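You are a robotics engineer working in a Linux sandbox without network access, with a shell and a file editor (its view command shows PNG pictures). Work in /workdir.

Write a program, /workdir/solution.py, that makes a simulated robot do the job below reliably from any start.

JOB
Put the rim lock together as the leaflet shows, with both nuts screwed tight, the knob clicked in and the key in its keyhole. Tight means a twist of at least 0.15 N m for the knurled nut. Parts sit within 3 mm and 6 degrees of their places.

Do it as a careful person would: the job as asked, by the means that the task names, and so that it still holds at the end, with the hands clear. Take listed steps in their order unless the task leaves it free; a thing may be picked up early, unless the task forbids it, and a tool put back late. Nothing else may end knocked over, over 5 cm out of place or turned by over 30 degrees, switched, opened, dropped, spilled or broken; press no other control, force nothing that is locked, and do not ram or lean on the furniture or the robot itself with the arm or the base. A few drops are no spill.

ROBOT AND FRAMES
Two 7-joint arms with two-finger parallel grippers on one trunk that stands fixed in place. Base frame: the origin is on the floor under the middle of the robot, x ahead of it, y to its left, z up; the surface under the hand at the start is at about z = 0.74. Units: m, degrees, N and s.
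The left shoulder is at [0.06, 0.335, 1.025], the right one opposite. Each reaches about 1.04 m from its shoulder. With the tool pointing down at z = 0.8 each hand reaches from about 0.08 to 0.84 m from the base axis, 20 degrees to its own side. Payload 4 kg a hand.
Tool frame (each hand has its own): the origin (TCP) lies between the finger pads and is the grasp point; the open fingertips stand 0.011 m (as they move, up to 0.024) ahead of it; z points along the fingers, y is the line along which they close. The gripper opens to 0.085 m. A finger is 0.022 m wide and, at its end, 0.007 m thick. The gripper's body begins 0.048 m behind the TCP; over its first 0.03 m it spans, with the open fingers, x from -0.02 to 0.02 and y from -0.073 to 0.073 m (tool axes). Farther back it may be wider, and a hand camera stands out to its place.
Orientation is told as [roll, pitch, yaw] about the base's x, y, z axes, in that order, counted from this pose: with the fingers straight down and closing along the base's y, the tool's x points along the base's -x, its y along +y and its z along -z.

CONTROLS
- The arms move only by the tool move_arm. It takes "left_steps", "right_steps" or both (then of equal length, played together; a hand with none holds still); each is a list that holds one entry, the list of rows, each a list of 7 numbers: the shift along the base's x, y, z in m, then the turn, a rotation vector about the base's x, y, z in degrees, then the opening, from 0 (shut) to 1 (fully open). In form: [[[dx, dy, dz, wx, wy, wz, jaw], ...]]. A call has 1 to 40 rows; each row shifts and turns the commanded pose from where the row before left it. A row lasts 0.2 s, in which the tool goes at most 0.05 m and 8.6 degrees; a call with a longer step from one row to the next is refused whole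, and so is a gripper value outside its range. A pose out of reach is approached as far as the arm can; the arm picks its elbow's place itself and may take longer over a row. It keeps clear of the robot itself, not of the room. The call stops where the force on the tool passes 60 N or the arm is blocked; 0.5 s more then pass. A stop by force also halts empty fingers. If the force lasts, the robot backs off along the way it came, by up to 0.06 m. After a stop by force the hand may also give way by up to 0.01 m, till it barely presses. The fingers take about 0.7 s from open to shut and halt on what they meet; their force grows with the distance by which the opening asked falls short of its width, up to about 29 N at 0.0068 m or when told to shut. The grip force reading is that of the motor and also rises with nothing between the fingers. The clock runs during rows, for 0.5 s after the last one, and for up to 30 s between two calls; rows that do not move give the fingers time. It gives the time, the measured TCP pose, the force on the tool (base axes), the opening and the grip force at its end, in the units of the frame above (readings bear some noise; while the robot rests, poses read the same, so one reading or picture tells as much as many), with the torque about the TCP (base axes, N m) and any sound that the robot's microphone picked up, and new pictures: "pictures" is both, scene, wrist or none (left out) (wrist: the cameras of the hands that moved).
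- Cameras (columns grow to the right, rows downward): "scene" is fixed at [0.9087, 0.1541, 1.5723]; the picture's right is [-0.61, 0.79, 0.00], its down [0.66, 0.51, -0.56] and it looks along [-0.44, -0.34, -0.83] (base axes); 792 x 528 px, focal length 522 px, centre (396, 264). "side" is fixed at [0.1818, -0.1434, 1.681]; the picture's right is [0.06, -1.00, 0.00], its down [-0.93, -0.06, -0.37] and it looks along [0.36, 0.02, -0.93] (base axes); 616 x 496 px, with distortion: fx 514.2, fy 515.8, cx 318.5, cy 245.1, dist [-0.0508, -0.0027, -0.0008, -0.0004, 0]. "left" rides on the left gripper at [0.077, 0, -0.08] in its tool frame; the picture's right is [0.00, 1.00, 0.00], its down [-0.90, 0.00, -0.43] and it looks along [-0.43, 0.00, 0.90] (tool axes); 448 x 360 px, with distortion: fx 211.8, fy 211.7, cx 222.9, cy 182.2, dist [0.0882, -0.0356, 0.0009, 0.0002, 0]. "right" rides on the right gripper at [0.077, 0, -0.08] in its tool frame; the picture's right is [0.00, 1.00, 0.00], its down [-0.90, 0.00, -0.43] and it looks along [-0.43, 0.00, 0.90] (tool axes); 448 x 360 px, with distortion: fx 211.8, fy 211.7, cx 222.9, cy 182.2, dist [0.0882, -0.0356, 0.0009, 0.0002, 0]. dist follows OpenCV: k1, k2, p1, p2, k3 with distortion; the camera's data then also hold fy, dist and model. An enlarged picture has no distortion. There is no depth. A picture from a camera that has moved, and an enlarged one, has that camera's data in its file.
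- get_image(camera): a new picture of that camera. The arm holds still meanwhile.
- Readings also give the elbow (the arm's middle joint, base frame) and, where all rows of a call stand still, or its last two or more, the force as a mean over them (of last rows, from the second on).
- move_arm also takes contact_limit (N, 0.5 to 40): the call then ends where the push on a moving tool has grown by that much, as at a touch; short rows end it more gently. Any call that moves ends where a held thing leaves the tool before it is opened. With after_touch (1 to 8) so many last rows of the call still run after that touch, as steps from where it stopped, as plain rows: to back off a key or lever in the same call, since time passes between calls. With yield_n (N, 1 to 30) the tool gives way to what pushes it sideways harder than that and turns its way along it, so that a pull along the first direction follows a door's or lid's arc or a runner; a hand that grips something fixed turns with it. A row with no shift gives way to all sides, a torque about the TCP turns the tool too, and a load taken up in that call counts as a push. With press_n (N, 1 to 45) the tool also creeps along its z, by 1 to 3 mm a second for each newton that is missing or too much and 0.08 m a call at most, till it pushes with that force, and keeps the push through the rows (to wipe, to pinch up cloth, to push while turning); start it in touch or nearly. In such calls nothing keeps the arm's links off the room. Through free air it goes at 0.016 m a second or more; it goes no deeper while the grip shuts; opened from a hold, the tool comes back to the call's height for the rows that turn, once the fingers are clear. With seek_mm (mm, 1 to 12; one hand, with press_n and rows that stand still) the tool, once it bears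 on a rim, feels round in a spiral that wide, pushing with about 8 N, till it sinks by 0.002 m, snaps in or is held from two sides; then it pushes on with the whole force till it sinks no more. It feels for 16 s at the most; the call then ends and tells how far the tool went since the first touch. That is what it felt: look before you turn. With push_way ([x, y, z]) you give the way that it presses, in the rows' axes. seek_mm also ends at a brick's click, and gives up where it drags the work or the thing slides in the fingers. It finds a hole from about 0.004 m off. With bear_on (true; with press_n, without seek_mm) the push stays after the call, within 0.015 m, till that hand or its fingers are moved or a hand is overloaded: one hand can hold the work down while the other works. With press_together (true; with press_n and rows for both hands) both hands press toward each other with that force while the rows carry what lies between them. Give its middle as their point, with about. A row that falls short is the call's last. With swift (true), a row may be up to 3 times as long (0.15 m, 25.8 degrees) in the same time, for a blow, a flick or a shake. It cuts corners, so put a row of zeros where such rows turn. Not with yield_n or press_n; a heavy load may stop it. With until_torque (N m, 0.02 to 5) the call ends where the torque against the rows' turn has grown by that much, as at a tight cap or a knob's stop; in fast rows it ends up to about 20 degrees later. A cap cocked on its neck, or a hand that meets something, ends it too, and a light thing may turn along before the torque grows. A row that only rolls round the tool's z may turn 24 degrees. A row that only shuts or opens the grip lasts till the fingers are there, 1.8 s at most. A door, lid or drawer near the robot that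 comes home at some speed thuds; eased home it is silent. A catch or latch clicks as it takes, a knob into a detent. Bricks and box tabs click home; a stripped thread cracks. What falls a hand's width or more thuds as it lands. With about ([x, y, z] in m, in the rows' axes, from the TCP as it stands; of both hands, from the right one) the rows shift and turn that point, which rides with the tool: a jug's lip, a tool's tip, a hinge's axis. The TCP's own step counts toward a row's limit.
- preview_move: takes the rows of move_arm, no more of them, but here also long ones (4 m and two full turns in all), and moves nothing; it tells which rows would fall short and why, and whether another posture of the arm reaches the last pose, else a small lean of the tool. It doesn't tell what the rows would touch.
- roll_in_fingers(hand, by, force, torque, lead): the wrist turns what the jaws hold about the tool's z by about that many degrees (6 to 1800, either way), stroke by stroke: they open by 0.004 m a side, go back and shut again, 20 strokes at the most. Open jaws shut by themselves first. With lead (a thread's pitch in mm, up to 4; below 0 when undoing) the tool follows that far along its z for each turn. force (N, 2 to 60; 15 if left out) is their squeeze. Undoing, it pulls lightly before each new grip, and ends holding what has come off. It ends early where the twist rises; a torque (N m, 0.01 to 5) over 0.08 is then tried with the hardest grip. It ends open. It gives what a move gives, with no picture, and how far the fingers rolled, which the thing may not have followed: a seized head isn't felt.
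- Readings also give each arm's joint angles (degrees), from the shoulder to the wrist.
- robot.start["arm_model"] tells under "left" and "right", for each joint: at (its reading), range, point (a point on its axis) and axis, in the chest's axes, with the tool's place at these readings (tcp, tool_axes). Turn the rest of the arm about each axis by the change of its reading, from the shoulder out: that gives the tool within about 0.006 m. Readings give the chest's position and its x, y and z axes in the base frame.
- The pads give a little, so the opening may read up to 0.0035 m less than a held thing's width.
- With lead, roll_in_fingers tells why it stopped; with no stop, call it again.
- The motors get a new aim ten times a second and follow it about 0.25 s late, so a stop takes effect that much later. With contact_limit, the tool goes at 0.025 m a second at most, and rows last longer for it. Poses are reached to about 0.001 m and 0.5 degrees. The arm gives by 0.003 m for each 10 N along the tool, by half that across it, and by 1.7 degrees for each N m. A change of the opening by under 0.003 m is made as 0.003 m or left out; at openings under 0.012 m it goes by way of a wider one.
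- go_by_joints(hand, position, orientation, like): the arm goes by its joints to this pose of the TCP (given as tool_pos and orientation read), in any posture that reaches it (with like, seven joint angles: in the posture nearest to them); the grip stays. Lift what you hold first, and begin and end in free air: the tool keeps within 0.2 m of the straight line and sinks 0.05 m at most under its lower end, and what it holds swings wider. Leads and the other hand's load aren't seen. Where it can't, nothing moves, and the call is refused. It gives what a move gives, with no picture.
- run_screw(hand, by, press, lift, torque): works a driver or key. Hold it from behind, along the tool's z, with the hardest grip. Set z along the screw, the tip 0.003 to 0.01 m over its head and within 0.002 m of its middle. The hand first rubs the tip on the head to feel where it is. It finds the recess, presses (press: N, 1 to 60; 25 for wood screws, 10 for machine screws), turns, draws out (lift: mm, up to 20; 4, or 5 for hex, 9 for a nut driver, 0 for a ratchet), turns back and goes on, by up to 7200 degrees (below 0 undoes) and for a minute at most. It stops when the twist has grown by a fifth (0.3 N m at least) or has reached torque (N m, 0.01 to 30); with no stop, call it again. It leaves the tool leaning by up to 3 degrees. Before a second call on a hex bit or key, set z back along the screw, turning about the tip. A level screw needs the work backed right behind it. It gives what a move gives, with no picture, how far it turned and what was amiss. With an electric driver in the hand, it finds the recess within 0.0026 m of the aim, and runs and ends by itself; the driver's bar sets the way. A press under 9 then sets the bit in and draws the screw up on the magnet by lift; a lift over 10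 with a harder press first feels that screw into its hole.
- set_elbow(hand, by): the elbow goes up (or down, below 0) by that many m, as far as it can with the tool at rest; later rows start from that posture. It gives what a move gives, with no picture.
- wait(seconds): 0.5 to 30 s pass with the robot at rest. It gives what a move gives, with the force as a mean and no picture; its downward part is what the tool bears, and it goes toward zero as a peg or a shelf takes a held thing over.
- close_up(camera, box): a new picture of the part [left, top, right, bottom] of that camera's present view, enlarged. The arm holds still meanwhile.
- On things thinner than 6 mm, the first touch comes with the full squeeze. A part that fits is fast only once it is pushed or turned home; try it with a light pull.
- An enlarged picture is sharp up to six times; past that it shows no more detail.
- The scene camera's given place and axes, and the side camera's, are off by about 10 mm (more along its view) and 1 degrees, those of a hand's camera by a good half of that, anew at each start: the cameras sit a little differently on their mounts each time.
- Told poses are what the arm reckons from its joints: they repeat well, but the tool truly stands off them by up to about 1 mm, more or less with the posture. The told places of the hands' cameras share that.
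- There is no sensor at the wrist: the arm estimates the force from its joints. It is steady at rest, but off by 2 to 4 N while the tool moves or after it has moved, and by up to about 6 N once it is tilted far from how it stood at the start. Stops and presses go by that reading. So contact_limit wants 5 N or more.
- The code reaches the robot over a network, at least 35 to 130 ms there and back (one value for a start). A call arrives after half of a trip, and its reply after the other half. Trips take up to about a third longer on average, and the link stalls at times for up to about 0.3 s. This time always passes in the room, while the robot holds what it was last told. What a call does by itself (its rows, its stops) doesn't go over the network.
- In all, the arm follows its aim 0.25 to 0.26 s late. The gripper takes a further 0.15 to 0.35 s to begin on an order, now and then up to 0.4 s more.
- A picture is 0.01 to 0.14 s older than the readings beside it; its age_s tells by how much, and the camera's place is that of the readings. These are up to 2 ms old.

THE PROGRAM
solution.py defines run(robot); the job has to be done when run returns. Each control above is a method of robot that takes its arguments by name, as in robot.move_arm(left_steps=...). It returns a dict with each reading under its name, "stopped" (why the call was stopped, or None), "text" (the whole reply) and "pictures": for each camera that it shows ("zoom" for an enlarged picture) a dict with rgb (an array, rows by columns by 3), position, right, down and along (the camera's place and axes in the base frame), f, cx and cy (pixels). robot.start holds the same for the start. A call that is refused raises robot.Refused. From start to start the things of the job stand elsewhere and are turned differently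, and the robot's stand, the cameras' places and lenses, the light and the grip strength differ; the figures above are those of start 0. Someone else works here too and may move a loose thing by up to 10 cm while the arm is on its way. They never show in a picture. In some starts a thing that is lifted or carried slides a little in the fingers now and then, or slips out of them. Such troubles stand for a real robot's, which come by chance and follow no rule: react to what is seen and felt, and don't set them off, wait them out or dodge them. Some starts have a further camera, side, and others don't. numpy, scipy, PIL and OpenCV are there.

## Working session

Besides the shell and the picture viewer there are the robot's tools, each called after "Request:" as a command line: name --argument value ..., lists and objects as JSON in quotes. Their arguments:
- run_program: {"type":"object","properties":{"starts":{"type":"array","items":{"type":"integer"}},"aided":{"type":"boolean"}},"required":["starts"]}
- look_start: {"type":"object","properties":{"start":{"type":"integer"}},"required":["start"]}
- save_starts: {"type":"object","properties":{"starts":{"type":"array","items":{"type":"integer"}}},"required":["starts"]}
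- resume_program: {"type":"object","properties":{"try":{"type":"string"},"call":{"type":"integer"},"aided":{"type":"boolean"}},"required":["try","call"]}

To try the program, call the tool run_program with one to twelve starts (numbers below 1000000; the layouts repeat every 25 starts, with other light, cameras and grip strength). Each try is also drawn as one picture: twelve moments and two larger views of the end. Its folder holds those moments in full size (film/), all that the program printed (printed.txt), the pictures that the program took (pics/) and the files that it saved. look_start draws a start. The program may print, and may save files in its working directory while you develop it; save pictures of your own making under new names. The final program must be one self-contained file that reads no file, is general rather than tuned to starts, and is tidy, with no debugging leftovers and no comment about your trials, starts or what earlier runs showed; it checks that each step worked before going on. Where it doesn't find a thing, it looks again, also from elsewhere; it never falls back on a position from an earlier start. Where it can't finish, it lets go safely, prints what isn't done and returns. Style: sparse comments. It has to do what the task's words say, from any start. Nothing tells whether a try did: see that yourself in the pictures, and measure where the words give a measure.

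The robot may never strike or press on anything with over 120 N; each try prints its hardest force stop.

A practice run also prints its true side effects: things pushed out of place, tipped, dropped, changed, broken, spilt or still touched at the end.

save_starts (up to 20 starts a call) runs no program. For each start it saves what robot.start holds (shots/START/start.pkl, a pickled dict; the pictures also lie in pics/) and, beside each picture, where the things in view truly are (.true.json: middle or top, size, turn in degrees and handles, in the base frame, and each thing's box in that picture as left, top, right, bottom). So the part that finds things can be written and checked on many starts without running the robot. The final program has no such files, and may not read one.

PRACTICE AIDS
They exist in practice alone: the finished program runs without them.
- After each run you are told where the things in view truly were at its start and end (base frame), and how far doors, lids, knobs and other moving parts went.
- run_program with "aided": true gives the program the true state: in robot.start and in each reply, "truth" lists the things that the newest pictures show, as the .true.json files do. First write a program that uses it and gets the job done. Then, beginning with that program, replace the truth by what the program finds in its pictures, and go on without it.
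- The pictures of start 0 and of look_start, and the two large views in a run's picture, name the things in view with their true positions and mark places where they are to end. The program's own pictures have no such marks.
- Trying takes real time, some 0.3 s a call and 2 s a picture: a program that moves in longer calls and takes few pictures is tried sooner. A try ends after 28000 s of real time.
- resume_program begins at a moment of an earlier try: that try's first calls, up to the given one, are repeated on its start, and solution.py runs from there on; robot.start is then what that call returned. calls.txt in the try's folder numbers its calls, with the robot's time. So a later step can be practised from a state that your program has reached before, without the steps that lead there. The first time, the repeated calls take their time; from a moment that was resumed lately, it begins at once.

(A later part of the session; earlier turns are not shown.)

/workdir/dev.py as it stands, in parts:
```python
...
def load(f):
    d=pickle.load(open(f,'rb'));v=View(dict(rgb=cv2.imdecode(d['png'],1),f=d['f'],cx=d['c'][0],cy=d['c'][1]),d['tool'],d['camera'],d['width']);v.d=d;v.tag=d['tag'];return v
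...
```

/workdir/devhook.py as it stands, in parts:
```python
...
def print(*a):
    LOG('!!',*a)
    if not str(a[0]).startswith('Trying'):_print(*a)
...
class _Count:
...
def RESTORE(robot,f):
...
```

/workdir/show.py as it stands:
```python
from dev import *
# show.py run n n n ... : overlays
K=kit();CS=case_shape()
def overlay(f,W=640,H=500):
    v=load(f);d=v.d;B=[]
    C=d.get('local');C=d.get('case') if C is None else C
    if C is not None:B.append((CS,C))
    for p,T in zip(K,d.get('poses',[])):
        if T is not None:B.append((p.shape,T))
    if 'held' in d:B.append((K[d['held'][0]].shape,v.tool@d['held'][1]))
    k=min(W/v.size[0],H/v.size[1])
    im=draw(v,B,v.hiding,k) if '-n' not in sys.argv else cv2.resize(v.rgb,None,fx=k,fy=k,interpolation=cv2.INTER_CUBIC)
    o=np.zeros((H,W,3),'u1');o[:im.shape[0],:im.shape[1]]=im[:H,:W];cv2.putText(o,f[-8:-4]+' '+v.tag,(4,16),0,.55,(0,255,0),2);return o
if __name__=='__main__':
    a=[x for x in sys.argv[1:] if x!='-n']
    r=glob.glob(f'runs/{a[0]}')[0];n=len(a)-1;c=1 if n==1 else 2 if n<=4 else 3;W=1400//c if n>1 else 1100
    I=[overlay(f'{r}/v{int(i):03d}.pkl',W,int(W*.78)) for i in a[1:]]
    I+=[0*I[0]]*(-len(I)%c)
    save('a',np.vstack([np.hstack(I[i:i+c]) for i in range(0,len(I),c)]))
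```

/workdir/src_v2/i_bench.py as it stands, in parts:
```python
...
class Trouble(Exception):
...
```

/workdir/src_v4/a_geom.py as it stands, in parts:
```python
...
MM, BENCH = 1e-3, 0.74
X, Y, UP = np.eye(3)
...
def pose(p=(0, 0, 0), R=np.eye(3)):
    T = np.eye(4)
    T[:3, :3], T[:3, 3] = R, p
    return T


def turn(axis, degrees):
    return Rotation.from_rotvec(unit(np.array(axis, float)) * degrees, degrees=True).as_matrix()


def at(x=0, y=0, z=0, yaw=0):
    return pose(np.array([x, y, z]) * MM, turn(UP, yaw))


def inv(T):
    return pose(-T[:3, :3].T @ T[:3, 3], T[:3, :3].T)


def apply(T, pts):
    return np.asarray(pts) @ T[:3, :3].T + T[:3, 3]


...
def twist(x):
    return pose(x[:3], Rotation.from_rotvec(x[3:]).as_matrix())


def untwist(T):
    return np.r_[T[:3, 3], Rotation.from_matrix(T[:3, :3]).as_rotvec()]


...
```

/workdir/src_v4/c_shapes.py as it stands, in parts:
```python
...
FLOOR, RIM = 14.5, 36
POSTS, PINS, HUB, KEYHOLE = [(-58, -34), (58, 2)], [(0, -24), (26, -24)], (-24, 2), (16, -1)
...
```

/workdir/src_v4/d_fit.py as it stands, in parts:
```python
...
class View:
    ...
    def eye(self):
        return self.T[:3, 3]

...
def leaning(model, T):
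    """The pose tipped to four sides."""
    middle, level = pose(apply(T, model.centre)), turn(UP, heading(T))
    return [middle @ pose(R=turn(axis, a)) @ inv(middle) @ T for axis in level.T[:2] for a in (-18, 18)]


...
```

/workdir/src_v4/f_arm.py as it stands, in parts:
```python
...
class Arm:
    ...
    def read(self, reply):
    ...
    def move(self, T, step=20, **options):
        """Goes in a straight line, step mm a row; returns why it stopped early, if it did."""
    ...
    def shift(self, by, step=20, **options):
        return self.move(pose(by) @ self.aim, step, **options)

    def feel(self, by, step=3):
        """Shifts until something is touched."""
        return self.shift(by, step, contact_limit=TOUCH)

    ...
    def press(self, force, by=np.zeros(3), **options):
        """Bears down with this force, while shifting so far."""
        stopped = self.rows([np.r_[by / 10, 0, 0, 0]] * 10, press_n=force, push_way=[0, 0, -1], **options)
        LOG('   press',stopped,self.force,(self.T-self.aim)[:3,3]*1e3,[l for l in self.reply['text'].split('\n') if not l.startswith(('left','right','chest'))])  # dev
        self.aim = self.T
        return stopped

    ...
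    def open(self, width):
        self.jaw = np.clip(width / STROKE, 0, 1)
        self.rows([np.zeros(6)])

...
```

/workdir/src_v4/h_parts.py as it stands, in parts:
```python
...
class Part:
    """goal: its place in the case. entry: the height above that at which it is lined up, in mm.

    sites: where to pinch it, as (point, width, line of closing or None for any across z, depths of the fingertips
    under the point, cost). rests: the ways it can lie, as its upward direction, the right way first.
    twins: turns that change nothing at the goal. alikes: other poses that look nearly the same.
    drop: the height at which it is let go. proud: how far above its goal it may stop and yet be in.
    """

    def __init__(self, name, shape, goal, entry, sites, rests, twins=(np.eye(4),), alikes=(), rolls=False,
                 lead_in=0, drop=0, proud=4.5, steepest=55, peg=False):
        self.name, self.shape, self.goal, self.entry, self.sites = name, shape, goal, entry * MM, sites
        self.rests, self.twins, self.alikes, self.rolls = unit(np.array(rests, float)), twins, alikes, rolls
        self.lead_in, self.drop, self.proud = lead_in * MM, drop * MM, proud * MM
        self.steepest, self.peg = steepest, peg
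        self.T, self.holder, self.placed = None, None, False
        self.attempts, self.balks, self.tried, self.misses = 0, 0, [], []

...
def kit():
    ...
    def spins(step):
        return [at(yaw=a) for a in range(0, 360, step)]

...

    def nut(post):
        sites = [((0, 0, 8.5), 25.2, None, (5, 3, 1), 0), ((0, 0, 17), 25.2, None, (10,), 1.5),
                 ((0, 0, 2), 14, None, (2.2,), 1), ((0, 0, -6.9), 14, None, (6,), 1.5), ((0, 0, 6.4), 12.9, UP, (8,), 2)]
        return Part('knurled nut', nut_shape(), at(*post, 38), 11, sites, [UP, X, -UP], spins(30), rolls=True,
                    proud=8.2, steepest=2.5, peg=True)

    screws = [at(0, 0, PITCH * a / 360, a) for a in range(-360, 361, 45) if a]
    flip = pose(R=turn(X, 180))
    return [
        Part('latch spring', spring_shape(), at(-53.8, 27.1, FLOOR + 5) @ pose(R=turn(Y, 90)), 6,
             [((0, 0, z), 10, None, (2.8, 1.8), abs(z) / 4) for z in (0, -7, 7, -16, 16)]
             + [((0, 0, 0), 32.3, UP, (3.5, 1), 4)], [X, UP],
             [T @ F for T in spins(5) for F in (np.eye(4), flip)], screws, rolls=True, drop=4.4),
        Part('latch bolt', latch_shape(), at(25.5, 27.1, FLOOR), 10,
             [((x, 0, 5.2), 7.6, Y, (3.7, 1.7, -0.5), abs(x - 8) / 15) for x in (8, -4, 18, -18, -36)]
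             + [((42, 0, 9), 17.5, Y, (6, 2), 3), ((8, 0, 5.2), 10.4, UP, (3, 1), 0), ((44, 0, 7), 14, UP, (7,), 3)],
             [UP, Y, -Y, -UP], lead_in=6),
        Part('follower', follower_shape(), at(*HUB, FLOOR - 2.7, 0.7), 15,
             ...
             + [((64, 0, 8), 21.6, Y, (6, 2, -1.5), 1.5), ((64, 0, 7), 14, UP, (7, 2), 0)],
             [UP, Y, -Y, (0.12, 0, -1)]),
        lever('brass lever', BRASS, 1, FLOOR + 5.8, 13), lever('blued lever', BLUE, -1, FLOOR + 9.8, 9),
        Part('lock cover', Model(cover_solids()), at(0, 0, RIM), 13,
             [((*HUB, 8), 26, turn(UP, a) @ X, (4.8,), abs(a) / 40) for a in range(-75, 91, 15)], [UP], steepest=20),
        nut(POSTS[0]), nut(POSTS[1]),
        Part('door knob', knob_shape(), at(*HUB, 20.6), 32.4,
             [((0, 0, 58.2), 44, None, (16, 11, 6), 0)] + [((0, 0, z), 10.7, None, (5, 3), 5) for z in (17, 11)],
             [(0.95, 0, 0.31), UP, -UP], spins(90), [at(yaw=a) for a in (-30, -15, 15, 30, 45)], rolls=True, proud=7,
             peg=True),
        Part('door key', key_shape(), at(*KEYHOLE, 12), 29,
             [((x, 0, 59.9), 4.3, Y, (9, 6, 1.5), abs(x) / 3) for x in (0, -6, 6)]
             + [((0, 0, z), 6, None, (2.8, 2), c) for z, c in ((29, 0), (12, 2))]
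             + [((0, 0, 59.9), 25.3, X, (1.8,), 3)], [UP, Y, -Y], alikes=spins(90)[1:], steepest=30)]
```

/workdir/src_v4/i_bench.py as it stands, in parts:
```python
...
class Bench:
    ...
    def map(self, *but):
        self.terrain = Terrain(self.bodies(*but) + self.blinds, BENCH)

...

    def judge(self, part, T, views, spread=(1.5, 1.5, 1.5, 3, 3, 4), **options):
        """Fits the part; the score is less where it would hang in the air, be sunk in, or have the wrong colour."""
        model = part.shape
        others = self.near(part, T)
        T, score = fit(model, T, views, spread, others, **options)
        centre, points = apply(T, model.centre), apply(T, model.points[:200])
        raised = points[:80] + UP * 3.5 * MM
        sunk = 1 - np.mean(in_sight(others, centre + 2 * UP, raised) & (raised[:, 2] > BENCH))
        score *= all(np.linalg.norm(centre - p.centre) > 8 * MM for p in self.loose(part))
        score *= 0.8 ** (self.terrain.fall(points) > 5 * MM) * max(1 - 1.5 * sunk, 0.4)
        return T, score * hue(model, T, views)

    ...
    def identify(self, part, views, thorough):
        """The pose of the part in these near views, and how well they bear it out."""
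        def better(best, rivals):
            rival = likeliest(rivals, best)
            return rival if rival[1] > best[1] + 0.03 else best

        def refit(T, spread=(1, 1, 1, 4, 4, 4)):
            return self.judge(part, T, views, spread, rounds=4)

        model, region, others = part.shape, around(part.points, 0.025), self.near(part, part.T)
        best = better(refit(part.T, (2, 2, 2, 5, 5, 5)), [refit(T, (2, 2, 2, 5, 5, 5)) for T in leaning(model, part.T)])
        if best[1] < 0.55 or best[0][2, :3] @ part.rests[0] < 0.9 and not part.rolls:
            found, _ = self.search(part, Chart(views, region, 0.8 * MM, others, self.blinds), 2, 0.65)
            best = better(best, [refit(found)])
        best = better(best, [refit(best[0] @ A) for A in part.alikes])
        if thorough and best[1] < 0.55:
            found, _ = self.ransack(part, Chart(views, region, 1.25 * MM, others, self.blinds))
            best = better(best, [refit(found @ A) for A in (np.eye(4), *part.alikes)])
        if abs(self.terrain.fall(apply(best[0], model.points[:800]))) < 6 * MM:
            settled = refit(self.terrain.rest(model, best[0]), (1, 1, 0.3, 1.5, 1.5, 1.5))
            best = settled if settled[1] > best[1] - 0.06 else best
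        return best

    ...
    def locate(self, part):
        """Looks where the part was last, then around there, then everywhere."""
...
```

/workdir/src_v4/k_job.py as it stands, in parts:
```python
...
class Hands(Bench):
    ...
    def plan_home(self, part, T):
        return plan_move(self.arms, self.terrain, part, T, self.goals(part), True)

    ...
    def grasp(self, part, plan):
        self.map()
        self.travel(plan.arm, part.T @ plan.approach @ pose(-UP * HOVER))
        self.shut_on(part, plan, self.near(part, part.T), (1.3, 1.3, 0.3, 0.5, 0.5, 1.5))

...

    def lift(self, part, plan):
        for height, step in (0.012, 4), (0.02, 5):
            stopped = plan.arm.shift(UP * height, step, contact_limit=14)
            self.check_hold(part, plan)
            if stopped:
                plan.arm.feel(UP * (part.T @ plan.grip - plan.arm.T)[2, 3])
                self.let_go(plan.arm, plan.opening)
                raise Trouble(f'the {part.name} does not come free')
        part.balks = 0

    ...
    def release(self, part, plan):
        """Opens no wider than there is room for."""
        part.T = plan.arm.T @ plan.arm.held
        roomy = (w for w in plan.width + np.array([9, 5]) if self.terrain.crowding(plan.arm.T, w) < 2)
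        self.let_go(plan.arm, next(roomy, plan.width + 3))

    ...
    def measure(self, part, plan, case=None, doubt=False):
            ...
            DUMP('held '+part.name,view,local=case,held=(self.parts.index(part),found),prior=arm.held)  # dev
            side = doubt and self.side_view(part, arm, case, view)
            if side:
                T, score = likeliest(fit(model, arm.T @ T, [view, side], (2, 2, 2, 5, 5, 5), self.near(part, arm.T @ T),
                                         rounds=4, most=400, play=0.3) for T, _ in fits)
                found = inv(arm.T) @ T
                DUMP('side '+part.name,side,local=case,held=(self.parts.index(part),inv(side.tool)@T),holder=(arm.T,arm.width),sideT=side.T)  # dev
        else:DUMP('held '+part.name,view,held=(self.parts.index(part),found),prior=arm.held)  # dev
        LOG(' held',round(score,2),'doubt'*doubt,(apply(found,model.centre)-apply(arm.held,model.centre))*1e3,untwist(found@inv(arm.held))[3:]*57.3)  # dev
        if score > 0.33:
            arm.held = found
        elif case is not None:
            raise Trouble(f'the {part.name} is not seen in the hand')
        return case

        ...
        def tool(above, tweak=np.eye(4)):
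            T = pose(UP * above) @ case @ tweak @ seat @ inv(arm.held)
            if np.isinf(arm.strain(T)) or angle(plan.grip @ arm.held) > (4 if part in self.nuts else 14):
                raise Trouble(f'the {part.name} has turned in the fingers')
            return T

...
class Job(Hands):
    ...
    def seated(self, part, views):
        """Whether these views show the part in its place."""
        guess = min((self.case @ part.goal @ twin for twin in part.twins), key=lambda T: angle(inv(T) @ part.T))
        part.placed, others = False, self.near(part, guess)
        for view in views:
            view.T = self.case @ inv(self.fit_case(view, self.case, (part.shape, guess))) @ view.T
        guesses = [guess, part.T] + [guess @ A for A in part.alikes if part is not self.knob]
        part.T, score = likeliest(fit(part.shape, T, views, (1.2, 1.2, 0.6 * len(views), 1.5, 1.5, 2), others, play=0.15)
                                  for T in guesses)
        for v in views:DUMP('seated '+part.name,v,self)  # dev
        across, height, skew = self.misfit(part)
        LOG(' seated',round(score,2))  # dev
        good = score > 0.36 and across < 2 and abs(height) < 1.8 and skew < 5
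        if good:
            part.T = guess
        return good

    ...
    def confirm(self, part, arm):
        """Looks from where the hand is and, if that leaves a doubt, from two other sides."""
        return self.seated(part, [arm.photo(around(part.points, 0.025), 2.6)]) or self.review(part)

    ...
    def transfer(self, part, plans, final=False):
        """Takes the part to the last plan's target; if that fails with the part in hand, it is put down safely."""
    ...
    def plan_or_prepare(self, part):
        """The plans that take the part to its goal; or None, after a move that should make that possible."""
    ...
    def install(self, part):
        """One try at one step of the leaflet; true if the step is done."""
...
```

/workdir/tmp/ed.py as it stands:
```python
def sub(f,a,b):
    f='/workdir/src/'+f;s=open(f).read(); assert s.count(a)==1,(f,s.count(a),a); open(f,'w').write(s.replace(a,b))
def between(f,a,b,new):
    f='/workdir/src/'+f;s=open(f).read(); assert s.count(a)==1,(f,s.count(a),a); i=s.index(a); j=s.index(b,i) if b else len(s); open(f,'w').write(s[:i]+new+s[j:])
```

```bash
cd /workdir; export OMP_NUM_THREADS=1 OPENBLAS_NUM_THREADS=1; ./py show.py 021_start9 86 87 88 89 90 91 -n; awk '/SAVE door key/{f=1} f' runs/021_start9/log.txt | head -32 | cut -c1-160; sed -n '640,668p' runs/021_start9/calls.txt | cut -c1-260
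```

```text
  93 == SAVE door key call 622 clock 1123.2 1152.6
  94  inspect door key 0.69 [193.91  26.08  43.88] moved [-0.22  0.1   0.67] up [-0.09  0.    1.  ] fall -23.7
  94       [v083 inspect door key] ERR [ 0.01  0.29 -0.26] tilt 5/4 yaw -90/-90
  94       [v084 inspect door key] ERR [ 0.01  0.29 -0.26] tilt 5/4 yaw -90/-90
  94  misfit door key [177.91  27.08  -3.8 ] 5.1
  94 PLAN door key right 0.7 open 4.3 13.3 tilts 14 9 skew 0 tip [-1.15  0.   52.62] to [16.   -1.   47.67] [-0.  0.  1.]
  94  hover 0.75 [0.25 0.1  0.03] 0.7
  94       [v085 hover door key] ERR [ 0.27  0.39 -0.23] tilt 5/4 yaw -90/-90
  94  closed 4.3 4.3 [-0.12 -0.12  0.93  0.19 -0.02  0.19]
  94    slid 0.73 [-0.44  0.16 -0.11] [ 0.18 -1.16 -0.01] 1.2
  94    slid 0.74 [-0.38  0.3  -0.14] [ 0.75 -1.13 -1.46] 1.3
  94    slid 0.74 [-0.2   0.29 -0.44] [ 0.71 -1.18 -1.47] 1.3
  94  case 0.74 [ 0.44  0.61  0.64 -0.42 -0.01 -0.06]
  94       [v086 held door key] ERR tool [-0.2  -0.05 -0.18] tilt 1/0 yaw -90/-90
  95  case 0.52 [-1.17 -0.46  0.08  0.06  0.01  0.15]
  95       [v087 side door key] ERR tool [ 0.12 -1.2  -0.76] tilt 1/0 yaw -90/-90
  95  held 0.73 doubt [ 0.27  0.37 -1.25] [-0.05 -1.11  0.26]
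  95    slid 0.67 [ 0.06 -0.22  0.05] [ 0.34 -0.03  0.19] 0.5
  95    slid 0.56 [-1.21 -0.25  5.26] [ 0.31 -1.95  0.32] 6.0
  95    slid 0.67 [-0.43 -0.23  0.74] [ 0.29 -0.02  0.57] 1.1
  95  case 0.65 [ 0.18 -0.02  0.04 -0.34 -0.   -0.05]
  95       [v088 held door key] ERR tool [ 0.56 -0.06 -1.62] tilt 1/1 yaw -90/-90
  95  held 0.67  [ 0.06 -0.22  0.05] [ 0.34 -0.03  0.19]
  95    trim [-0.25  0.25  0.  ]
  95  down False short 0.53 miss [-0.06  0.45] F [-1.3 -0.2  1.7]
  96  case 0.65 [ 0.04  0.56  0.81 -0.47 -0.04 -0.07]
  96       [v089 seated door key] ERR [-1.85 12.88  3.52] tilt 2/39 yaw 92/-87
  96  misfit door key [-0.68  0.2  -0.03] 178.0
  96  seated 0.41
  96  case 0.7 [-0.19  0.76  0.83 -0.36 -0.05 -0.03]
  96  case 0.65 [-0.29  0.84 -0.13 -0.04 -0.02 -0.15]
  97       [v090 seated door key] ERR [-1.85 10.98  2.95] tilt 1/39 yaw 89/-87
640 1183.7 s move_arm
641 1184.7 s wait
642 1184.8 s close_up
643 1184.8 s close_up
644 1190.4 s go_by_joints
645 1191.5 s wait
646 1191.5 s close_up
647 1191.6 s close_up
648 1191.6 s close_up
649 1191.7 s close_up
650 1191.8 s close_up
651 1191.8 s close_up
652 1197.2 s go_by_joints
653 1198.5 s move_arm
654 1199.7 s move_arm
655 1200.4 s move_arm
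656 1201.5 s wait
657 1201.5 s close_up
658 1201.6 s close_up
659 1202.5 s move_arm
660 1203.4 s move_arm
661 1207.2 s move_arm
662 1208.3 s move_arm
663 1209.5 s move_arm
664 1210.5 s move_arm
665 1211.5 s wait
666 1211.6 s close_up
667 1213.2 s go_by_joints
668 1214.3 s wait
```

View /workdir/tmp/a.png

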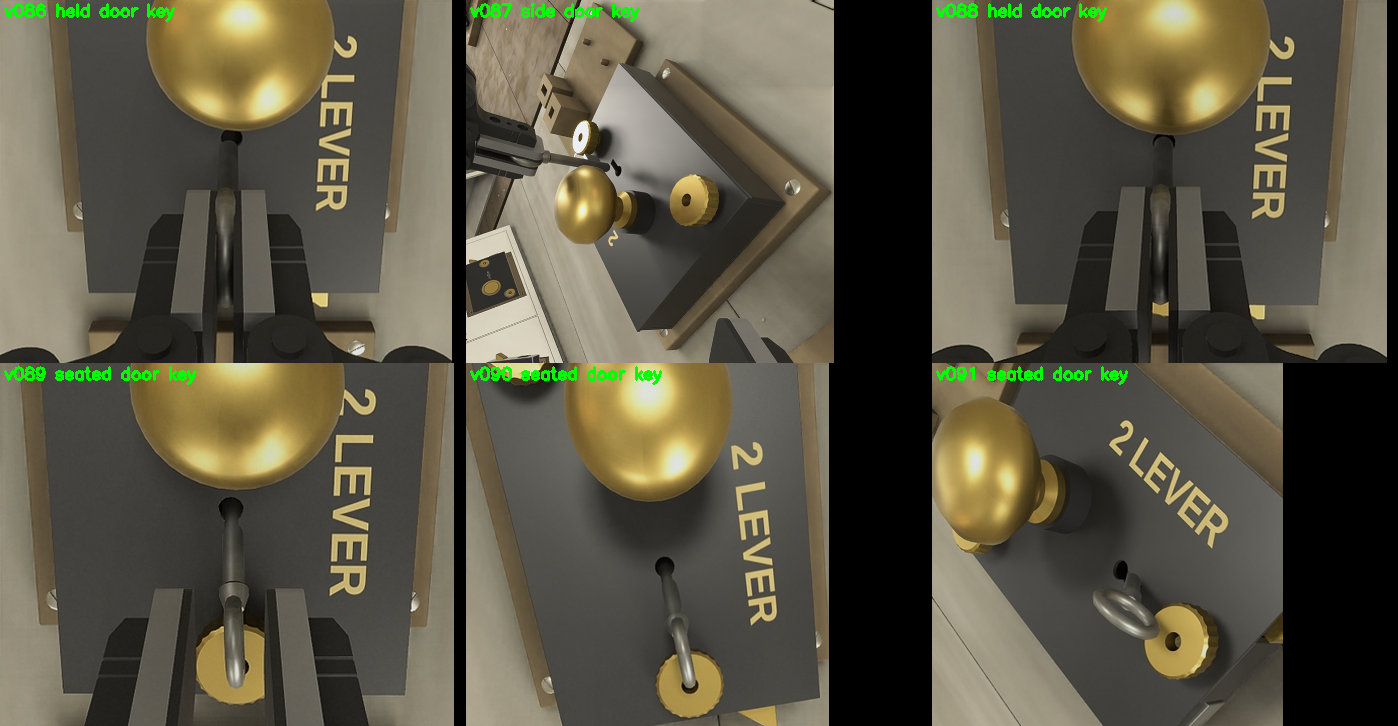

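```bash
cd /workdir; grep -n "" runs/021_start9/calls.txt | sed -n '620,624p'; ls tmp/*.py | tr '\n' ' '; grep -h -B3 -A3 "RESUME" tmp/*.py | head -30; python3 - <<'E'
import pickle
d=pickle.load(open('runs/021_start9/v089.pkl','rb'))
for t in d['truth']:print(t)
E
grep -h "seated door key\]" runs/0{15,16,17,18,20,21}*/log.txt | cut -c1-120 | awk '{print $(NF-2), $NF}' | sort | uniq -c | sort -k1 -n -r | head -20
```

```text
620:620 1152.6 s wait
621:621 1152.7 s close_up
622:622 1152.8 s close_up
623:623 1154.9 s go_by_joints
624:624 1155.9 s wait
tmp/ed.py tmp/main.py tmp/mc.py tmp/mc2.py tmp/opt.py tmp/sl.py tmp/st.py tmp/t.py tmp/t1.py tmp/t2.py tmp/t3.py {'name': 'latch bolt', 'centre': [0.682, -0.114, 0.762], 'size': [0.126, 0.022, 0.014], 'yaw': -90.0, 'tilt': 0, 'foot_top_z': [0.755, 0.769]}
{'name': 'latch spring', 'centre': [0.684, -0.035, 0.76], 'size': [0.033, 0.01, 0.01], 'yaw': 90.0, 'tilt': 15, 'foot_top_z': [0.754, 0.766]}
{'name': 'follower', 'centre': [0.664, -0.066, 0.762], 'size': [0.017, 0.027, 0.02], 'yaw': -91.0, 'tilt': 0, 'foot_top_z': [0.752, 0.773]}
{'name': 'dead bolt', 'centre': [0.633, -0.123, 0.762], 'size': [0.086, 0.022, 0.014], 'yaw': -90.0, 'tilt': 0, 'foot_top_z': [0.755, 0.769]}
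{'name': 'brass lever', 'centre': [0.634, -0.103, 0.762], 'size': [0.045, 0.019, 0.004], 'yaw': -90.0, 'tilt': 0, 'foot_top_z': [0.76, 0.764]}
{'name': 'blued lever', 'centre': [0.634, -0.103, 0.766], 'size': [0.045, 0.019, 0.004], 'yaw': -90.0, 'tilt': 0, 'foot_top_z': [0.764, 0.768]}
{'name': 'lock cover', 'centre': [0.658, -0.09, 0.783], 'size': [0.15, 0.104, 0.014], 'yaw': -90.0, 'tilt': 0, 'foot_top_z': [0.776, 0.79]}
{'name': 'door key', 'centre': [0.658, -0.118, 0.784], 'size': [0.025, 0.006, 0.071], 'yaw': -87.0, 'tilt': 39, 'foot_top_z': [0.748, 0.819]}
{'name': 'knurled nut', 'centre': [0.659, -0.148, 0.784], 'size': [0.025, 0.025, 0.013], 'yaw': 140.0, 'tilt': 0, 'foot_top_z': [0.778, 0.791]}
{'name': 'knurled nut', 'centre': [0.623, -0.032, 0.784], 'size': [0.025, 0.025, 0.013], 'yaw': -124.0, 'tilt': 0, 'foot_top_z': [0.778, 0.791]}
{'name': 'door knob', 'centre': [0.659, -0.066, 0.796], 'size': [0.044, 0.044, 0.072], 'yaw': 179.0, 'tilt': 0, 'foot_top_z': [0.76, 0.832]}
{'name': 'lock leaflet', 'centre': [0.954, -0.08, 0.873], 'size': [0.42, 0.193, 0.265], 'yaw': -84.0, 'tilt': 0, 'foot_top_z': [0.74, 1.005]}
{'name': 'door stile', 'centre': [0.477, 0.59, 0.76], 'size': [0.4, 0.022, 0.04], 'yaw': -90.0, 'tilt': 180, 'foot_top_z': [0.74, 0.78]}
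{'name': 'door stile', 'centre': [0.537, 0.59, 0.76], 'size': [0.4, 0.022, 0.04], 'yaw': -90.0, 'tilt': 0, 'foot_top_z': [0.74, 0.78]}
{'name': 'oak peg', 'centre': [0.52, 0.233, 0.767], 'size': [0.012, 0.012, 0.044], 'yaw': -90.0, 'tilt': 90, 'foot_top_z': [0.76, 0.774]}
{'name': 'door board', 'centre': [0.652, 0.27, 0.781], 'size': [0.132, 0.008, 0.066], 'yaw': -90.0, 'tilt': 0, 'foot_top_z': [0.748, 0.814]}
      4 0/0 94/-86
      2 2/39 88/-92
      2 1/39 89/-87
      2 1/0 89/-90
      2 0/39 89/-93
      2 0/0 91/-89
      2 0/0 89/-90
      2 0/0 -89/-89
      1 2/39 92/-87
      1 2/0 89/-89
      1 1/0 -89/-90
      1 0/39 92/-93
      1 0/39 88/-92
      1 0/0 92/-86
      1 0/0 90/-90
      1 0/0 -87/-86grep: runs/015*/log.txt: No such file or directory
grep: runs/016*/log.txt: No such file or directory
grep: runs/017*/log.txt: No such file or directory
grep: runs/018*/log.txt: No such file or directory
```

```bash
cd /workdir; python3 - <<'E'
exec(open('tmp/ed.py').read())
sub('k_job.py',"'doubt'*doubt","'doubt'*bool(doubt)")
sub('k_job.py',"if part is not self.knob]","if part not in (self.knob, self.key)]")
E
cat > tmp/main.py <<'E'

RESUME='/workdir/runs/021_start9/s0622.pkl';CALL=622
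def run(robot):
    robot=_Count(robot,CALL); job=RESTORE(robot,RESUME); key=job.key
    def tr(tag):
        r=robot.get_image(camera=arm.side); t=[x for x in r['truth'] if x['name']=='door key'][0]
        arm.read(robot.wait(seconds=0.5))
        _print(tag,apply(inv(job.case),t['centre'])*1e3,'tilt',t['tilt'],'yaw',t['yaw'],t['foot_top_z'],'tcp',apply(inv(job.case),arm.T[:3,3])*1e3,'aim',arm.aim[2,3],'F',arm.force,'w',arm.width)
    job.locate(key); plans=job.plan_or_prepare(key); plan=plans[0]; arm=plan.arm
    low=Job.lower
    def lower(self,part,plan,tool):
        tr('entry');z=arm.aim[2,3]-tool[2,3]
        arm.feel(-UP*(z-5*MM),2);tr('5')
        for k in range(4,-4,-1):
            arm.shift(-UP*MM);tr('%d'%k)
            if arm.force[2]>9:break
        return 0
    Job.lower=lower
    job.transfer(key,plans,final=True)
    arm.shift(UP*2*MM);tr('up2')
    arm.open(plan.width+9);tr('open')
    arm.shift(-arm.aim[:3, 2] * 0.015, 5);tr('back')
E
./build devhook.py tmp/main.py
```

```text
2147 solution.py
```

Request:
resume_program --try "021_start9" --call 622 --aided true

```text
start 9: the program ran to its end; ended at 1231 s after 76 calls; force stops 0; side effects: none; picture: runs/022_start9/film.png
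truly, at the start (base frame, m): latch bolt middle [0.516, -0.273, 0.747], turned 47.0 degrees; latch spring middle [0.559, 0.173, 0.745], turned 129.0 degrees; follower middle [0.627, 0.162, 0.75], turned -116.0 degrees; dead bolt middle [0.48, -0.136, 0.747], turned -112.0 degrees; brass lever middle [0.62, 0.1, 0.759], turned -90.0 degrees; blued lever middle [0.658, 0.1, 0.759], turned -90.0 degrees; lock cover middle [0.504, 0.066, 0.747], turned -165.0 degrees; door key middle [0.683, -0.284, 0.784], turned -90.0 degrees; knurled nut middle [0.724, -0.165, 0.749], turned -150.0 degrees; knurled nut middle [0.773, -0.228, 0.746], turned -109.0 degrees; door knob middle [0.575, -0.094, 0.755], turned 64.0 degrees; oak peg middle [0.52, 0.233, 0.767], turned -90.0 degrees; oak peg middle [0.52, 0.271, 0.767], turned -90.0 degrees; oak peg middle [0.52, 0.309, 0.767], turned -90.0 degrees; door board middle [0.612, 0.27, 0.781], turned -90.0 degrees; door board middle [0.652, 0.27, 0.781], turned -90.0 degrees
truly, at the end (base frame, m): latch bolt middle [0.682, -0.114, 0.762], turned -90.0 degrees; latch spring middle [0.684, -0.035, 0.76], turned 90.0 degrees; follower middle [0.664, -0.066, 0.762], turned -91.0 degrees; dead bolt middle [0.633, -0.123, 0.762], turned -90.0 degrees; brass lever middle [0.634, -0.103, 0.762], turned -90.0 degrees; blued lever middle [0.634, -0.103, 0.766], turned -90.0 degrees; lock cover middle [0.658, -0.09, 0.783], turned -90.0 degrees; door key middle [0.656, -0.118, 0.784], turned -91.0 degrees; knurled nut middle [0.659, -0.148, 0.784], turned 140.0 degrees; knurled nut middle [0.623, -0.032, 0.784], turned -124.0 degrees; door knob middle [0.659, -0.066, 0.796], turned 179.0 degrees; lock leaflet middle [0.954, -0.08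, 0.873], turned -84.0 degrees; door stile middle [0.477, 0.59, 0.76], turned -90.0 degrees; oak peg middle [0.52, 0.233, 0.767], turned -90.0 degrees; door board middle [0.652, 0.27, 0.781], turned -90.0 degrees; door stile middle [0.537, 0.59, 0.76], turned -90.0 degrees
entry [15.2   0.06 76.12] tilt 1 yaw -90.0 [0.78, 0.852] tcp [ 16.2    0.26 117.22] aim 0.8573537165462113 F [-1.9  1.  -1.4] w 4.3
5 [15.2   0.06 54.12] tilt 1 yaw -90.0 [0.758, 0.829] tcp [16.5   0.56 94.62] aim 0.8333537165462113 F [-1.  -0.8  0.2] w 4.3
4 [15.2   0.06 52.12] tilt 1 yaw -90.0 [0.757, 0.828] tcp [16.4   0.46 92.92] aim 0.8323537165462113 F [-1.2 -1.8  0.5] w 4.3
3 [15.2   0.06 51.12] tilt 1 yaw -90.0 [0.756, 0.827] tcp [16.3   0.46 92.12] aim 0.8313537165462113 F [-1.5 -0.2 -0.4] w 4.3
2 [15.2   0.06 50.12] tilt 1 yaw -90.0 [0.754, 0.826] tcp [16.4   0.26 91.12] aim 0.8303537165462113 F [-1.1  0.2  0. ] w 4.3
1 [15.2   0.06 50.12] tilt 1 yaw -90.0 [0.754, 0.826] tcp [16.5   0.16 90.32] aim 0.8293537165462113 F [-2.2 -0.8  0.4] w 4.3
0 [15.2   0.06 49.12] tilt 1 yaw -90.0 [0.753, 0.825] tcp [16.4   0.26 88.92] aim 0.8283537165462113 F [-1.4 -1.3  0.3] w 4.3
-1 [15.2   0.06 48.12] tilt 1 yaw -90.0 [0.752, 0.823] tcp [16.5  -0.04 88.12] aim 0.8273537165462113 F [-0.8 -1.2  1.1] w 4.3
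-2 [15.2   0.06 48.12] tilt 1 yaw -90.0 [0.752, 0.823] tcp [16.5  -0.14 88.12] aim 0.8263537165462113 F [-0.8 -1.2  3.2] w 4.3
-3 [15.2   0.06 47.12] tilt 1 yaw -90.0 [0.752, 0.823] tcp [16.5  -0.04 88.12] aim 0.8253537165462113 F [-1.2 -1.4  4.6] w 4.3
up2 [15.2   0.06 48.12] tilt 1 yaw -90.0 [0.752, 0.823] tcp [16.5  -0.14 88.12] aim 0.8273537165462113 F [-0.7 -1.1  1.1] w 4.3
open [28.2  -0.94 44.12] tilt 39 yaw -91.0 [0.748, 0.819] tcp [16.5  -0.14 88.12] aim 0.8273537165462113 F [-0.6 -1.1  0.7] w 12.9
back [28.2  -0.94 44.12] tilt 39 yaw -91.0 [0.748, 0.819] tcp [ 18.5    0.06 102.82] aim 0.8422137686501043 F [-0.8  0.1 -0.9] w 12.9
```

```bash
cd /workdir; for f in runs/021_start{0,1,4}/log.txt runs/020*/log.txt runs/019*/log.txt runs/018*/printed.txt runs/017*/printed.txt runs/016*/printed.txt; do echo $f; awk '/PLAN door key/{f=1} f' $f | grep -E " down |held door key\]|seated door|misfit|press" | head -6| cut -c1-140; done 2>/dev/null | head -70
python3 - <<'E'
s=open('tmp/main.py').read()
s=s.replace("""        arm.feel(-UP*(z-5*MM),2);tr('5')
        for k in range(4,-4,-1):
            arm.shift(-UP*MM);tr('%d'%k)
            if arm.force[2]>9:break
""","""        arm.feel(-UP*(z+2*MM),2);tr('down')
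        for f in 8,14,22:
            arm.press(f);tr('press %d'%f)
""").replace("""    arm.shift(UP*2*MM);tr('up2')
""","""    for k in range(4):arm.shift(UP*MM);tr('up')
    arm.feel(-UP*5*MM,2);tr('down')
""")
open('tmp/main.py','w').write(s)
E
./build devhook.py tmp/main.py
```

```text
runs/021_start0/log.txt
  84       [v090 held door key] ERR tool [-0.33 -0.12 -0.75] tilt 1/0 yaw -90/-90
  84       [v092 held door key] ERR tool [-0.2  -0.12 -1.05] tilt 0/1 yaw -90/-89
  84  down False short -0.02 miss [0.5  0.41] F [ 0.3 -0.6  3.2]
  85       [v093 seated door key] ERR [-0.12 -0.81 -0.42] tilt 1/0 yaw -89/-90
  85  misfit door key [-0.23 -0.02  0.08] 1.6
runs/021_start1/log.txt
 108       [v104 held door key] ERR tool [ 0.78 -0.33 -4.54] tilt 2/1 yaw -91/-90
 109       [v106 held door key] ERR tool [-0.12  0.24 -3.94] tilt 2/1 yaw -90/-89
 109  down True short 4.01 miss [ 0.37 -0.61] F [-0.7  0.   2. ]
 109       [v107 seated door key] ERR [-1.   -0.23 -0.45] tilt 2/0 yaw 89/-89
 109  misfit door key [ 0.14 -0.69 -0.09] 179.1
 111       [v108 seated door key] ERR [-0.22  0.03  0.25] tilt 0/0 yaw 91/-89
runs/021_start4/log.txt
  82       [v079 held door key] ERR tool [-0.26  0.06 -0.7 ] tilt 1/1 yaw -90/-90
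  83       [v081 held door key] ERR tool [ 0.55  0.05 -0.55] tilt 2/1 yaw -90/-89
  84  down False short 0.37 miss [ 0.53 -0.02] F [ 0.8 -1.4  2.2]
  84       [v083 seated door key] ERR [-1.15 -0.04 -0.15] tilt 0/0 yaw -87/-86
  84  misfit door key [ 0.29 -0.15  0.39] 3.2
runs/020_start4/log.txt
 261  misfit door key [183.74  39.37 -12.57] 115.8
 265       [v143 held door key] ERR tool [ 0.99 -1.06 -0.31] tilt 68/66 yaw -31/-10
 266       [v145 held door key] ERR tool [-0.79  0.16 -1.8 ] tilt 2/2 yaw -90/-90
 293  misfit door key [151.67  27.87 -30.61] 121.2
 306  misfit door key [151.57  27.31 -31.46] 132.8
 370  misfit door key [-26.98   2.62 -22.2 ] 111.2
runs/020_start5/log.txt
runs/020_start6/log.txt
runs/020_start9/log.txt
runs/019*/log.txt
runs/018_start1/printed.txt
       [v104 held door key]
       [v105 held door key]
  88  down True short 22.01 miss [0.81 0.17] F [-1.4 -0.3  3.3]
  88    press stopped in row 10 (right hand): it sank and bears again, or is held from two sides; the commanded pose is now the measured one
  88  down False short -1.99 miss [ 0.79 -2.33] F [-1.4  1.   0.7]
       [v106 seated door key]
runs/018_start10/printed.txt
       [v092 held door key]
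       [v093 held door key]
  82  down True short 22.32 miss [ 0.64 -0.37] F [-0.4 -1.3 -0.1]
  82    press None [-4.7 -5.5  6.6] [  1.75   0.04 -26.1 ] ['clock: 1301.7', 'the right tool went since the first touch: [0.0012, 0.0006, -0
  82  down True short -3.68 miss [ 1.23 -0.14] F [-0.3 -3.   0.8]
       [v094 seated door key]
runs/018_start11/printed.txt
runs/018_start3/printed.txt
       [v122 held door key]
       [v123 held door key]
 190  down True short 20.55 miss [ 0.07 -0.23] F [ 1.2  0.2 -0.2]
 190    press stopped in row 10 (right hand): it sank and bears again, or is held from two sides; the commanded pose is now the measured one
 190  down False short -1.85 miss [ 0.13 -3.21] F [ 0.5 -0.2 -1.3]
       [v124 seated door key]
runs/018_start4/printed.txt
       [v091 held door key]
       [v092 held door key]
 111  down True short 18.83 miss [ 0.27 -0.53] F [ 0.3 -1.  -0.5]
 111    press None [ 1.3 -0.3  7.6] [-3.57 -2.09 -5.4 ] ['clock: 1269.3', 'the right tool went since the first touch: [-0.0039, -0.0022, -0.
 111  down True short 13.43 miss [-0.93 -2.48] F [ 2.  -0.3 -0.7]
       [v093 held door key]
runs/018_start5/printed.txt
runs/018_start6/printed.txt
       [v095 held door key]
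       [v096 held door key]
 141  down False short 0.18 miss [0.37 0.24] F [-0.8 -2.7  2.9]
       [v097 seated door key]
 141  misfit door key [-0.11  0.39  0.3 ] 1.4
runs/018_start9/printed.txt
runs/017_start0/printed.txt
runs/016_start0/printed.txt
2147 solution.py
```

Request:
resume_program --try "021_start9" --call 622 --aided true

```text
start 9: the program ran to its end; ended at 1237 s after 73 calls; force stops 0; side effects: none; picture: runs/023_start9/film.png
truly, at the start (base frame, m): latch bolt middle [0.516, -0.273, 0.747], turned 47.0 degrees; latch spring middle [0.559, 0.173, 0.745], turned 129.0 degrees; follower middle [0.627, 0.162, 0.75], turned -116.0 degrees; dead bolt middle [0.48, -0.136, 0.747], turned -112.0 degrees; brass lever middle [0.62, 0.1, 0.759], turned -90.0 degrees; blued lever middle [0.658, 0.1, 0.759], turned -90.0 degrees; lock cover middle [0.504, 0.066, 0.747], turned -165.0 degrees; door key middle [0.683, -0.284, 0.784], turned -90.0 degrees; knurled nut middle [0.724, -0.165, 0.749], turned -150.0 degrees; knurled nut middle [0.773, -0.228, 0.746], turned -109.0 degrees; door knob middle [0.575, -0.094, 0.755], turned 64.0 degrees; oak peg middle [0.52, 0.233, 0.767], turned -90.0 degrees; oak peg middle [0.52, 0.271, 0.767], turned -90.0 degrees; oak peg middle [0.52, 0.309, 0.767], turned -90.0 degrees; door board middle [0.612, 0.27, 0.781], turned -90.0 degrees; door board middle [0.652, 0.27, 0.781], turned -90.0 degrees
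truly, at the end (base frame, m): latch bolt middle [0.682, -0.114, 0.762], turned -90.0 degrees; lock cover middle [0.658, -0.09, 0.783], turned -90.0 degrees; door key middle [0.657, -0.107, 0.788], turned -91.0 degrees; knurled nut middle [0.659, -0.148, 0.784], turned 140.0 degrees; knurled nut middle [0.623, -0.032, 0.784], turned -124.0 degrees; door knob middle [0.659, -0.066, 0.796], turned 179.0 degrees; lock leaflet middle [0.954, -0.08, 0.873], turned -84.0 degrees; door stile middle [0.477, 0.59, 0.76], turned -90.0 degrees; oak peg middle [0.52, 0.233, 0.767], turned -90.0 degrees; door stile middle [0.537, 0.59, 0.76], turned -90.0 degrees; door board middle [0.652, 0.27, 0.781], turned -90.0 degrees; door board middle [0.692, 0.27, 0.781], turned -90.0 degrees; door board middle [0.612, 0.27, 0.781], turned -90.0 degrees; door board middle [0.732, 0.27, 0.781], turned -90.0 degrees; oak peg middle [0.52, 0.271, 0.767], turned -90.0 degrees; oak peg middle [0.52, 0.309, 0.767], turned -90.0 degrees
entry [17.2   0.06 76.12] tilt 1 yaw -91.0 [0.78, 0.851] tcp [ 18.3   -0.14 115.82] aim 0.8564238207220288 F [-2.4  0.1 -0.8] w 4.3
down [16.2   0.06 47.12] tilt 1 yaw -91.0 [0.752, 0.823] tcp [18.4   0.36 87.72] aim 0.8254238207220288 F [-2.8 -0.6  3.7] w 4.3
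press 8 [16.2   0.06 47.12] tilt 1 yaw -91.0 [0.752, 0.823] tcp [18.3   0.76 87.72] aim 0.8276 F [-4.  -1.1  7.7] w 4.3
press 14 [16.2   0.06 47.12] tilt 1 yaw -91.0 [0.752, 0.823] tcp [17.8   0.96 87.52] aim 0.8274 F [-5.4 -1.6 14.4] w 4.3
press 22 [15.2   1.06 47.12] tilt 2 yaw -91.0 [0.752, 0.823] tcp [17.2   1.56 87.42] aim 0.8273 F [-6.6 -2.5 21.7] w 5.0
up [15.2   1.06 47.12] tilt 2 yaw -91.0 [0.752, 0.823] tcp [17.5   1.36 87.32] aim 0.8283 F [-6.8 -1.5 21. ] w 5.0
up [15.2   1.06 47.12] tilt 2 yaw -91.0 [0.752, 0.823] tcp [17.4   1.66 87.32] aim 0.8293 F [-7.2 -1.9 20.4] w 5.0
up [15.2   1.06 47.12] tilt 2 yaw -91.0 [0.752, 0.823] tcp [17.4   1.26 87.32] aim 0.8303 F [-5.6 -1.1 18. ] w 5.0
up [15.2   1.06 47.12] tilt 2 yaw -91.0 [0.752, 0.823] tcp [17.4   1.46 87.32] aim 0.8313 F [-5.8 -1.3 17. ] w 5.0
down [16.2   0.06 48.12] tilt 1 yaw -91.0 [0.752, 0.823] tcp [18.    0.56 87.32] aim 0.82719999999964 F [-2.5  2.3 -0.5] w 4.3
open [17.2   0.06 48.12] tilt 0 yaw -91.0 [0.752, 0.823] tcp [18.4   0.96 86.82] aim 0.82719999999964 F [-1.9 -0.6 -0.6] w 12.9
back [17.2   0.06 48.12] tilt 0 yaw -91.0 [0.752, 0.823] tcp [ 21.4    0.36 101.02] aim 0.8419674577303023 F [-2.3  0.  -2. ] w 12.9
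```

```bash
cd /workdir; python3 - <<'E'
exec(open('tmp/ed.py').read())
sub('h_parts.py',"""    twins: turns that change nothing at the goal. alikes: other poses that look nearly the same.
""","""    twins: turns that change nothing at the goal. alikes: other poses that look nearly the same.
    strays: other ways in which it may come to sit at the goal, if not just its alikes.
""")
sub('h_parts.py',"""twins=(np.eye(4),), alikes=(), rolls=False,
                 lead_in=0,""","""twins=(np.eye(4),), alikes=(), strays=None,
                 rolls=False, lead_in=0,""")
sub('h_parts.py',"        self.steepest, self.peg = steepest, peg\n","        self.steepest, self.peg, self.strays = steepest, peg, alikes if strays is None else strays\n")
sub('h_parts.py',"""[at(yaw=a) for a in (-30, -15, 15, 30, 45)], rolls=True, proud=7,
             peg=True),""","""[at(yaw=a) for a in (-30, -15, 15, 30, 45)], strays=[],
             rolls=True, proud=7, peg=True),""")
sub('h_parts.py',"""alikes=spins(90)[1:], steepest=30)]""","""alikes=spins(90)[1:], strays=slumps, steepest=30)]""")
sub('h_parts.py',"""    flip = pose(R=turn(X, 180))
""","""    flip = pose(R=turn(X, 180))
    slumps = [at(x, 0, z) @ pose(R=turn(Y, a)) for x, z, a in ((0, 0.9, 17), (-10.3, 4.4, 39))]
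""")
sub('k_job.py',"[guess @ A for A in part.alikes if part not in (self.knob, self.key)]","[guess @ A for A in part.strays]")
sub('i_bench.py',"""    def judge(self, part, T, views,""","""    def in_keyhole(self, part, T):
        \"\"\"Whether this is the key, with its shank through the keyhole and its bit under the slot.\"\"\"
        T = inv(self.case) @ T
        depth = RIM * MM - T[2, 3]
        if part is not self.key or min(T[0, 0], T[2, 2]) < 0.5 or depth < 0:
            return False
        u, v, _ = apply(T, UP * depth / T[2, 2]) / MM
        return -4 < u - KEYHOLE[0] < 12 and abs(v - KEYHOLE[1]) < 3

    def judge(self, part, T, views,""")
sub('i_bench.py',"""max(1 - 1.5 * sunk, 0.4)""","""max(1 - 1.5 * sunk, 0.4, self.in_keyhole(part, T))""")
sub('i_bench.py',"""        best = better(refit(part.T, (2, 2, 2, 5, 5, 5)), [refit(T, (2, 2, 2, 5, 5, 5)) for T in leaning(model, part.T)])
""","""        guesses = leaning(model, part.T)
        if part is self.key:
            guesses += [self.case @ part.goal @ A for A in part.strays]
        best = better(refit(part.T, (2, 2, 2, 5, 5, 5)), [refit(T, (2, 2, 2, 5, 5, 5)) for T in guesses])
""")
sub('k_job.py',"""    def lift(self, part, plan):
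""","""    def lift(self, part, plan):
        if self.in_keyhole(part, part.T):
            # Only when it stands upright does the bit pass the slot.
            raised = part.T @ at(z=4)
            step = untwist(inv(raised) @ self.case @ at(z=9) @ part.goal)
            for share in np.linspace(0, 1, 6):
                plan.arm.move(raised @ twist(step * share) @ inv(plan.arm.held), 4, contact_limit=20)
""")
E
cat > tmp/main.py <<'E'

RESUME='/workdir/runs/021_start9/s0622.pkl';CALL=622
def run(robot):
    robot=_Count(robot,CALL); job=RESTORE(robot,RESUME); key=job.key;G=key.goal
    def tr(tag,arm):
        r=robot.get_image(camera=arm.side); t=[x for x in r['truth'] if x['name']=='door key'][0]
        _print(tag,apply(inv(job.case),t['centre'])*1e3,'tilt',t['tilt'],'yaw',t['yaw'],t['foot_top_z'],'F',arm.force)
        return t['tilt']
    def stand():
        for k in range(4):
            key.goal=G@pose(R=turn(Y,1.3))
            try:ok=job.install(key)
            except Trouble as e:ok=False;_print(e)
            tr('installed %s'%ok,job.arms[1])
            if ok:return
        raise Trouble('no')
    stand()
    for ax,a in ((Y,0),(Y,1),(Y,2),(Y,-1),(Y,3),(Y,-2),(X,1),(X,-1),(X,2),(X,-2),(Y,4),(Y,-3)):
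        key.T=job.case@G;job.map(key);plan=job.plan_home(key,key.T);arm=plan.arm
        job.grasp(key,plan);T0=job.case@G;held=inv(arm.T)@T0
        arm.shift(UP*MM);arm.move(pose(UP*MM)@T0@pose(R=turn(ax,a))@inv(held),3);arm.feel(-UP*3*MM,2)
        tr('tilted %s %s'%(ax,a),arm);job.release(key,plan)
        if tr('   released',arm)>5:job.confirm(key,arm);stand()
E
./build devhook.py tmp/main.py
```

```text
2168 solution.py
```

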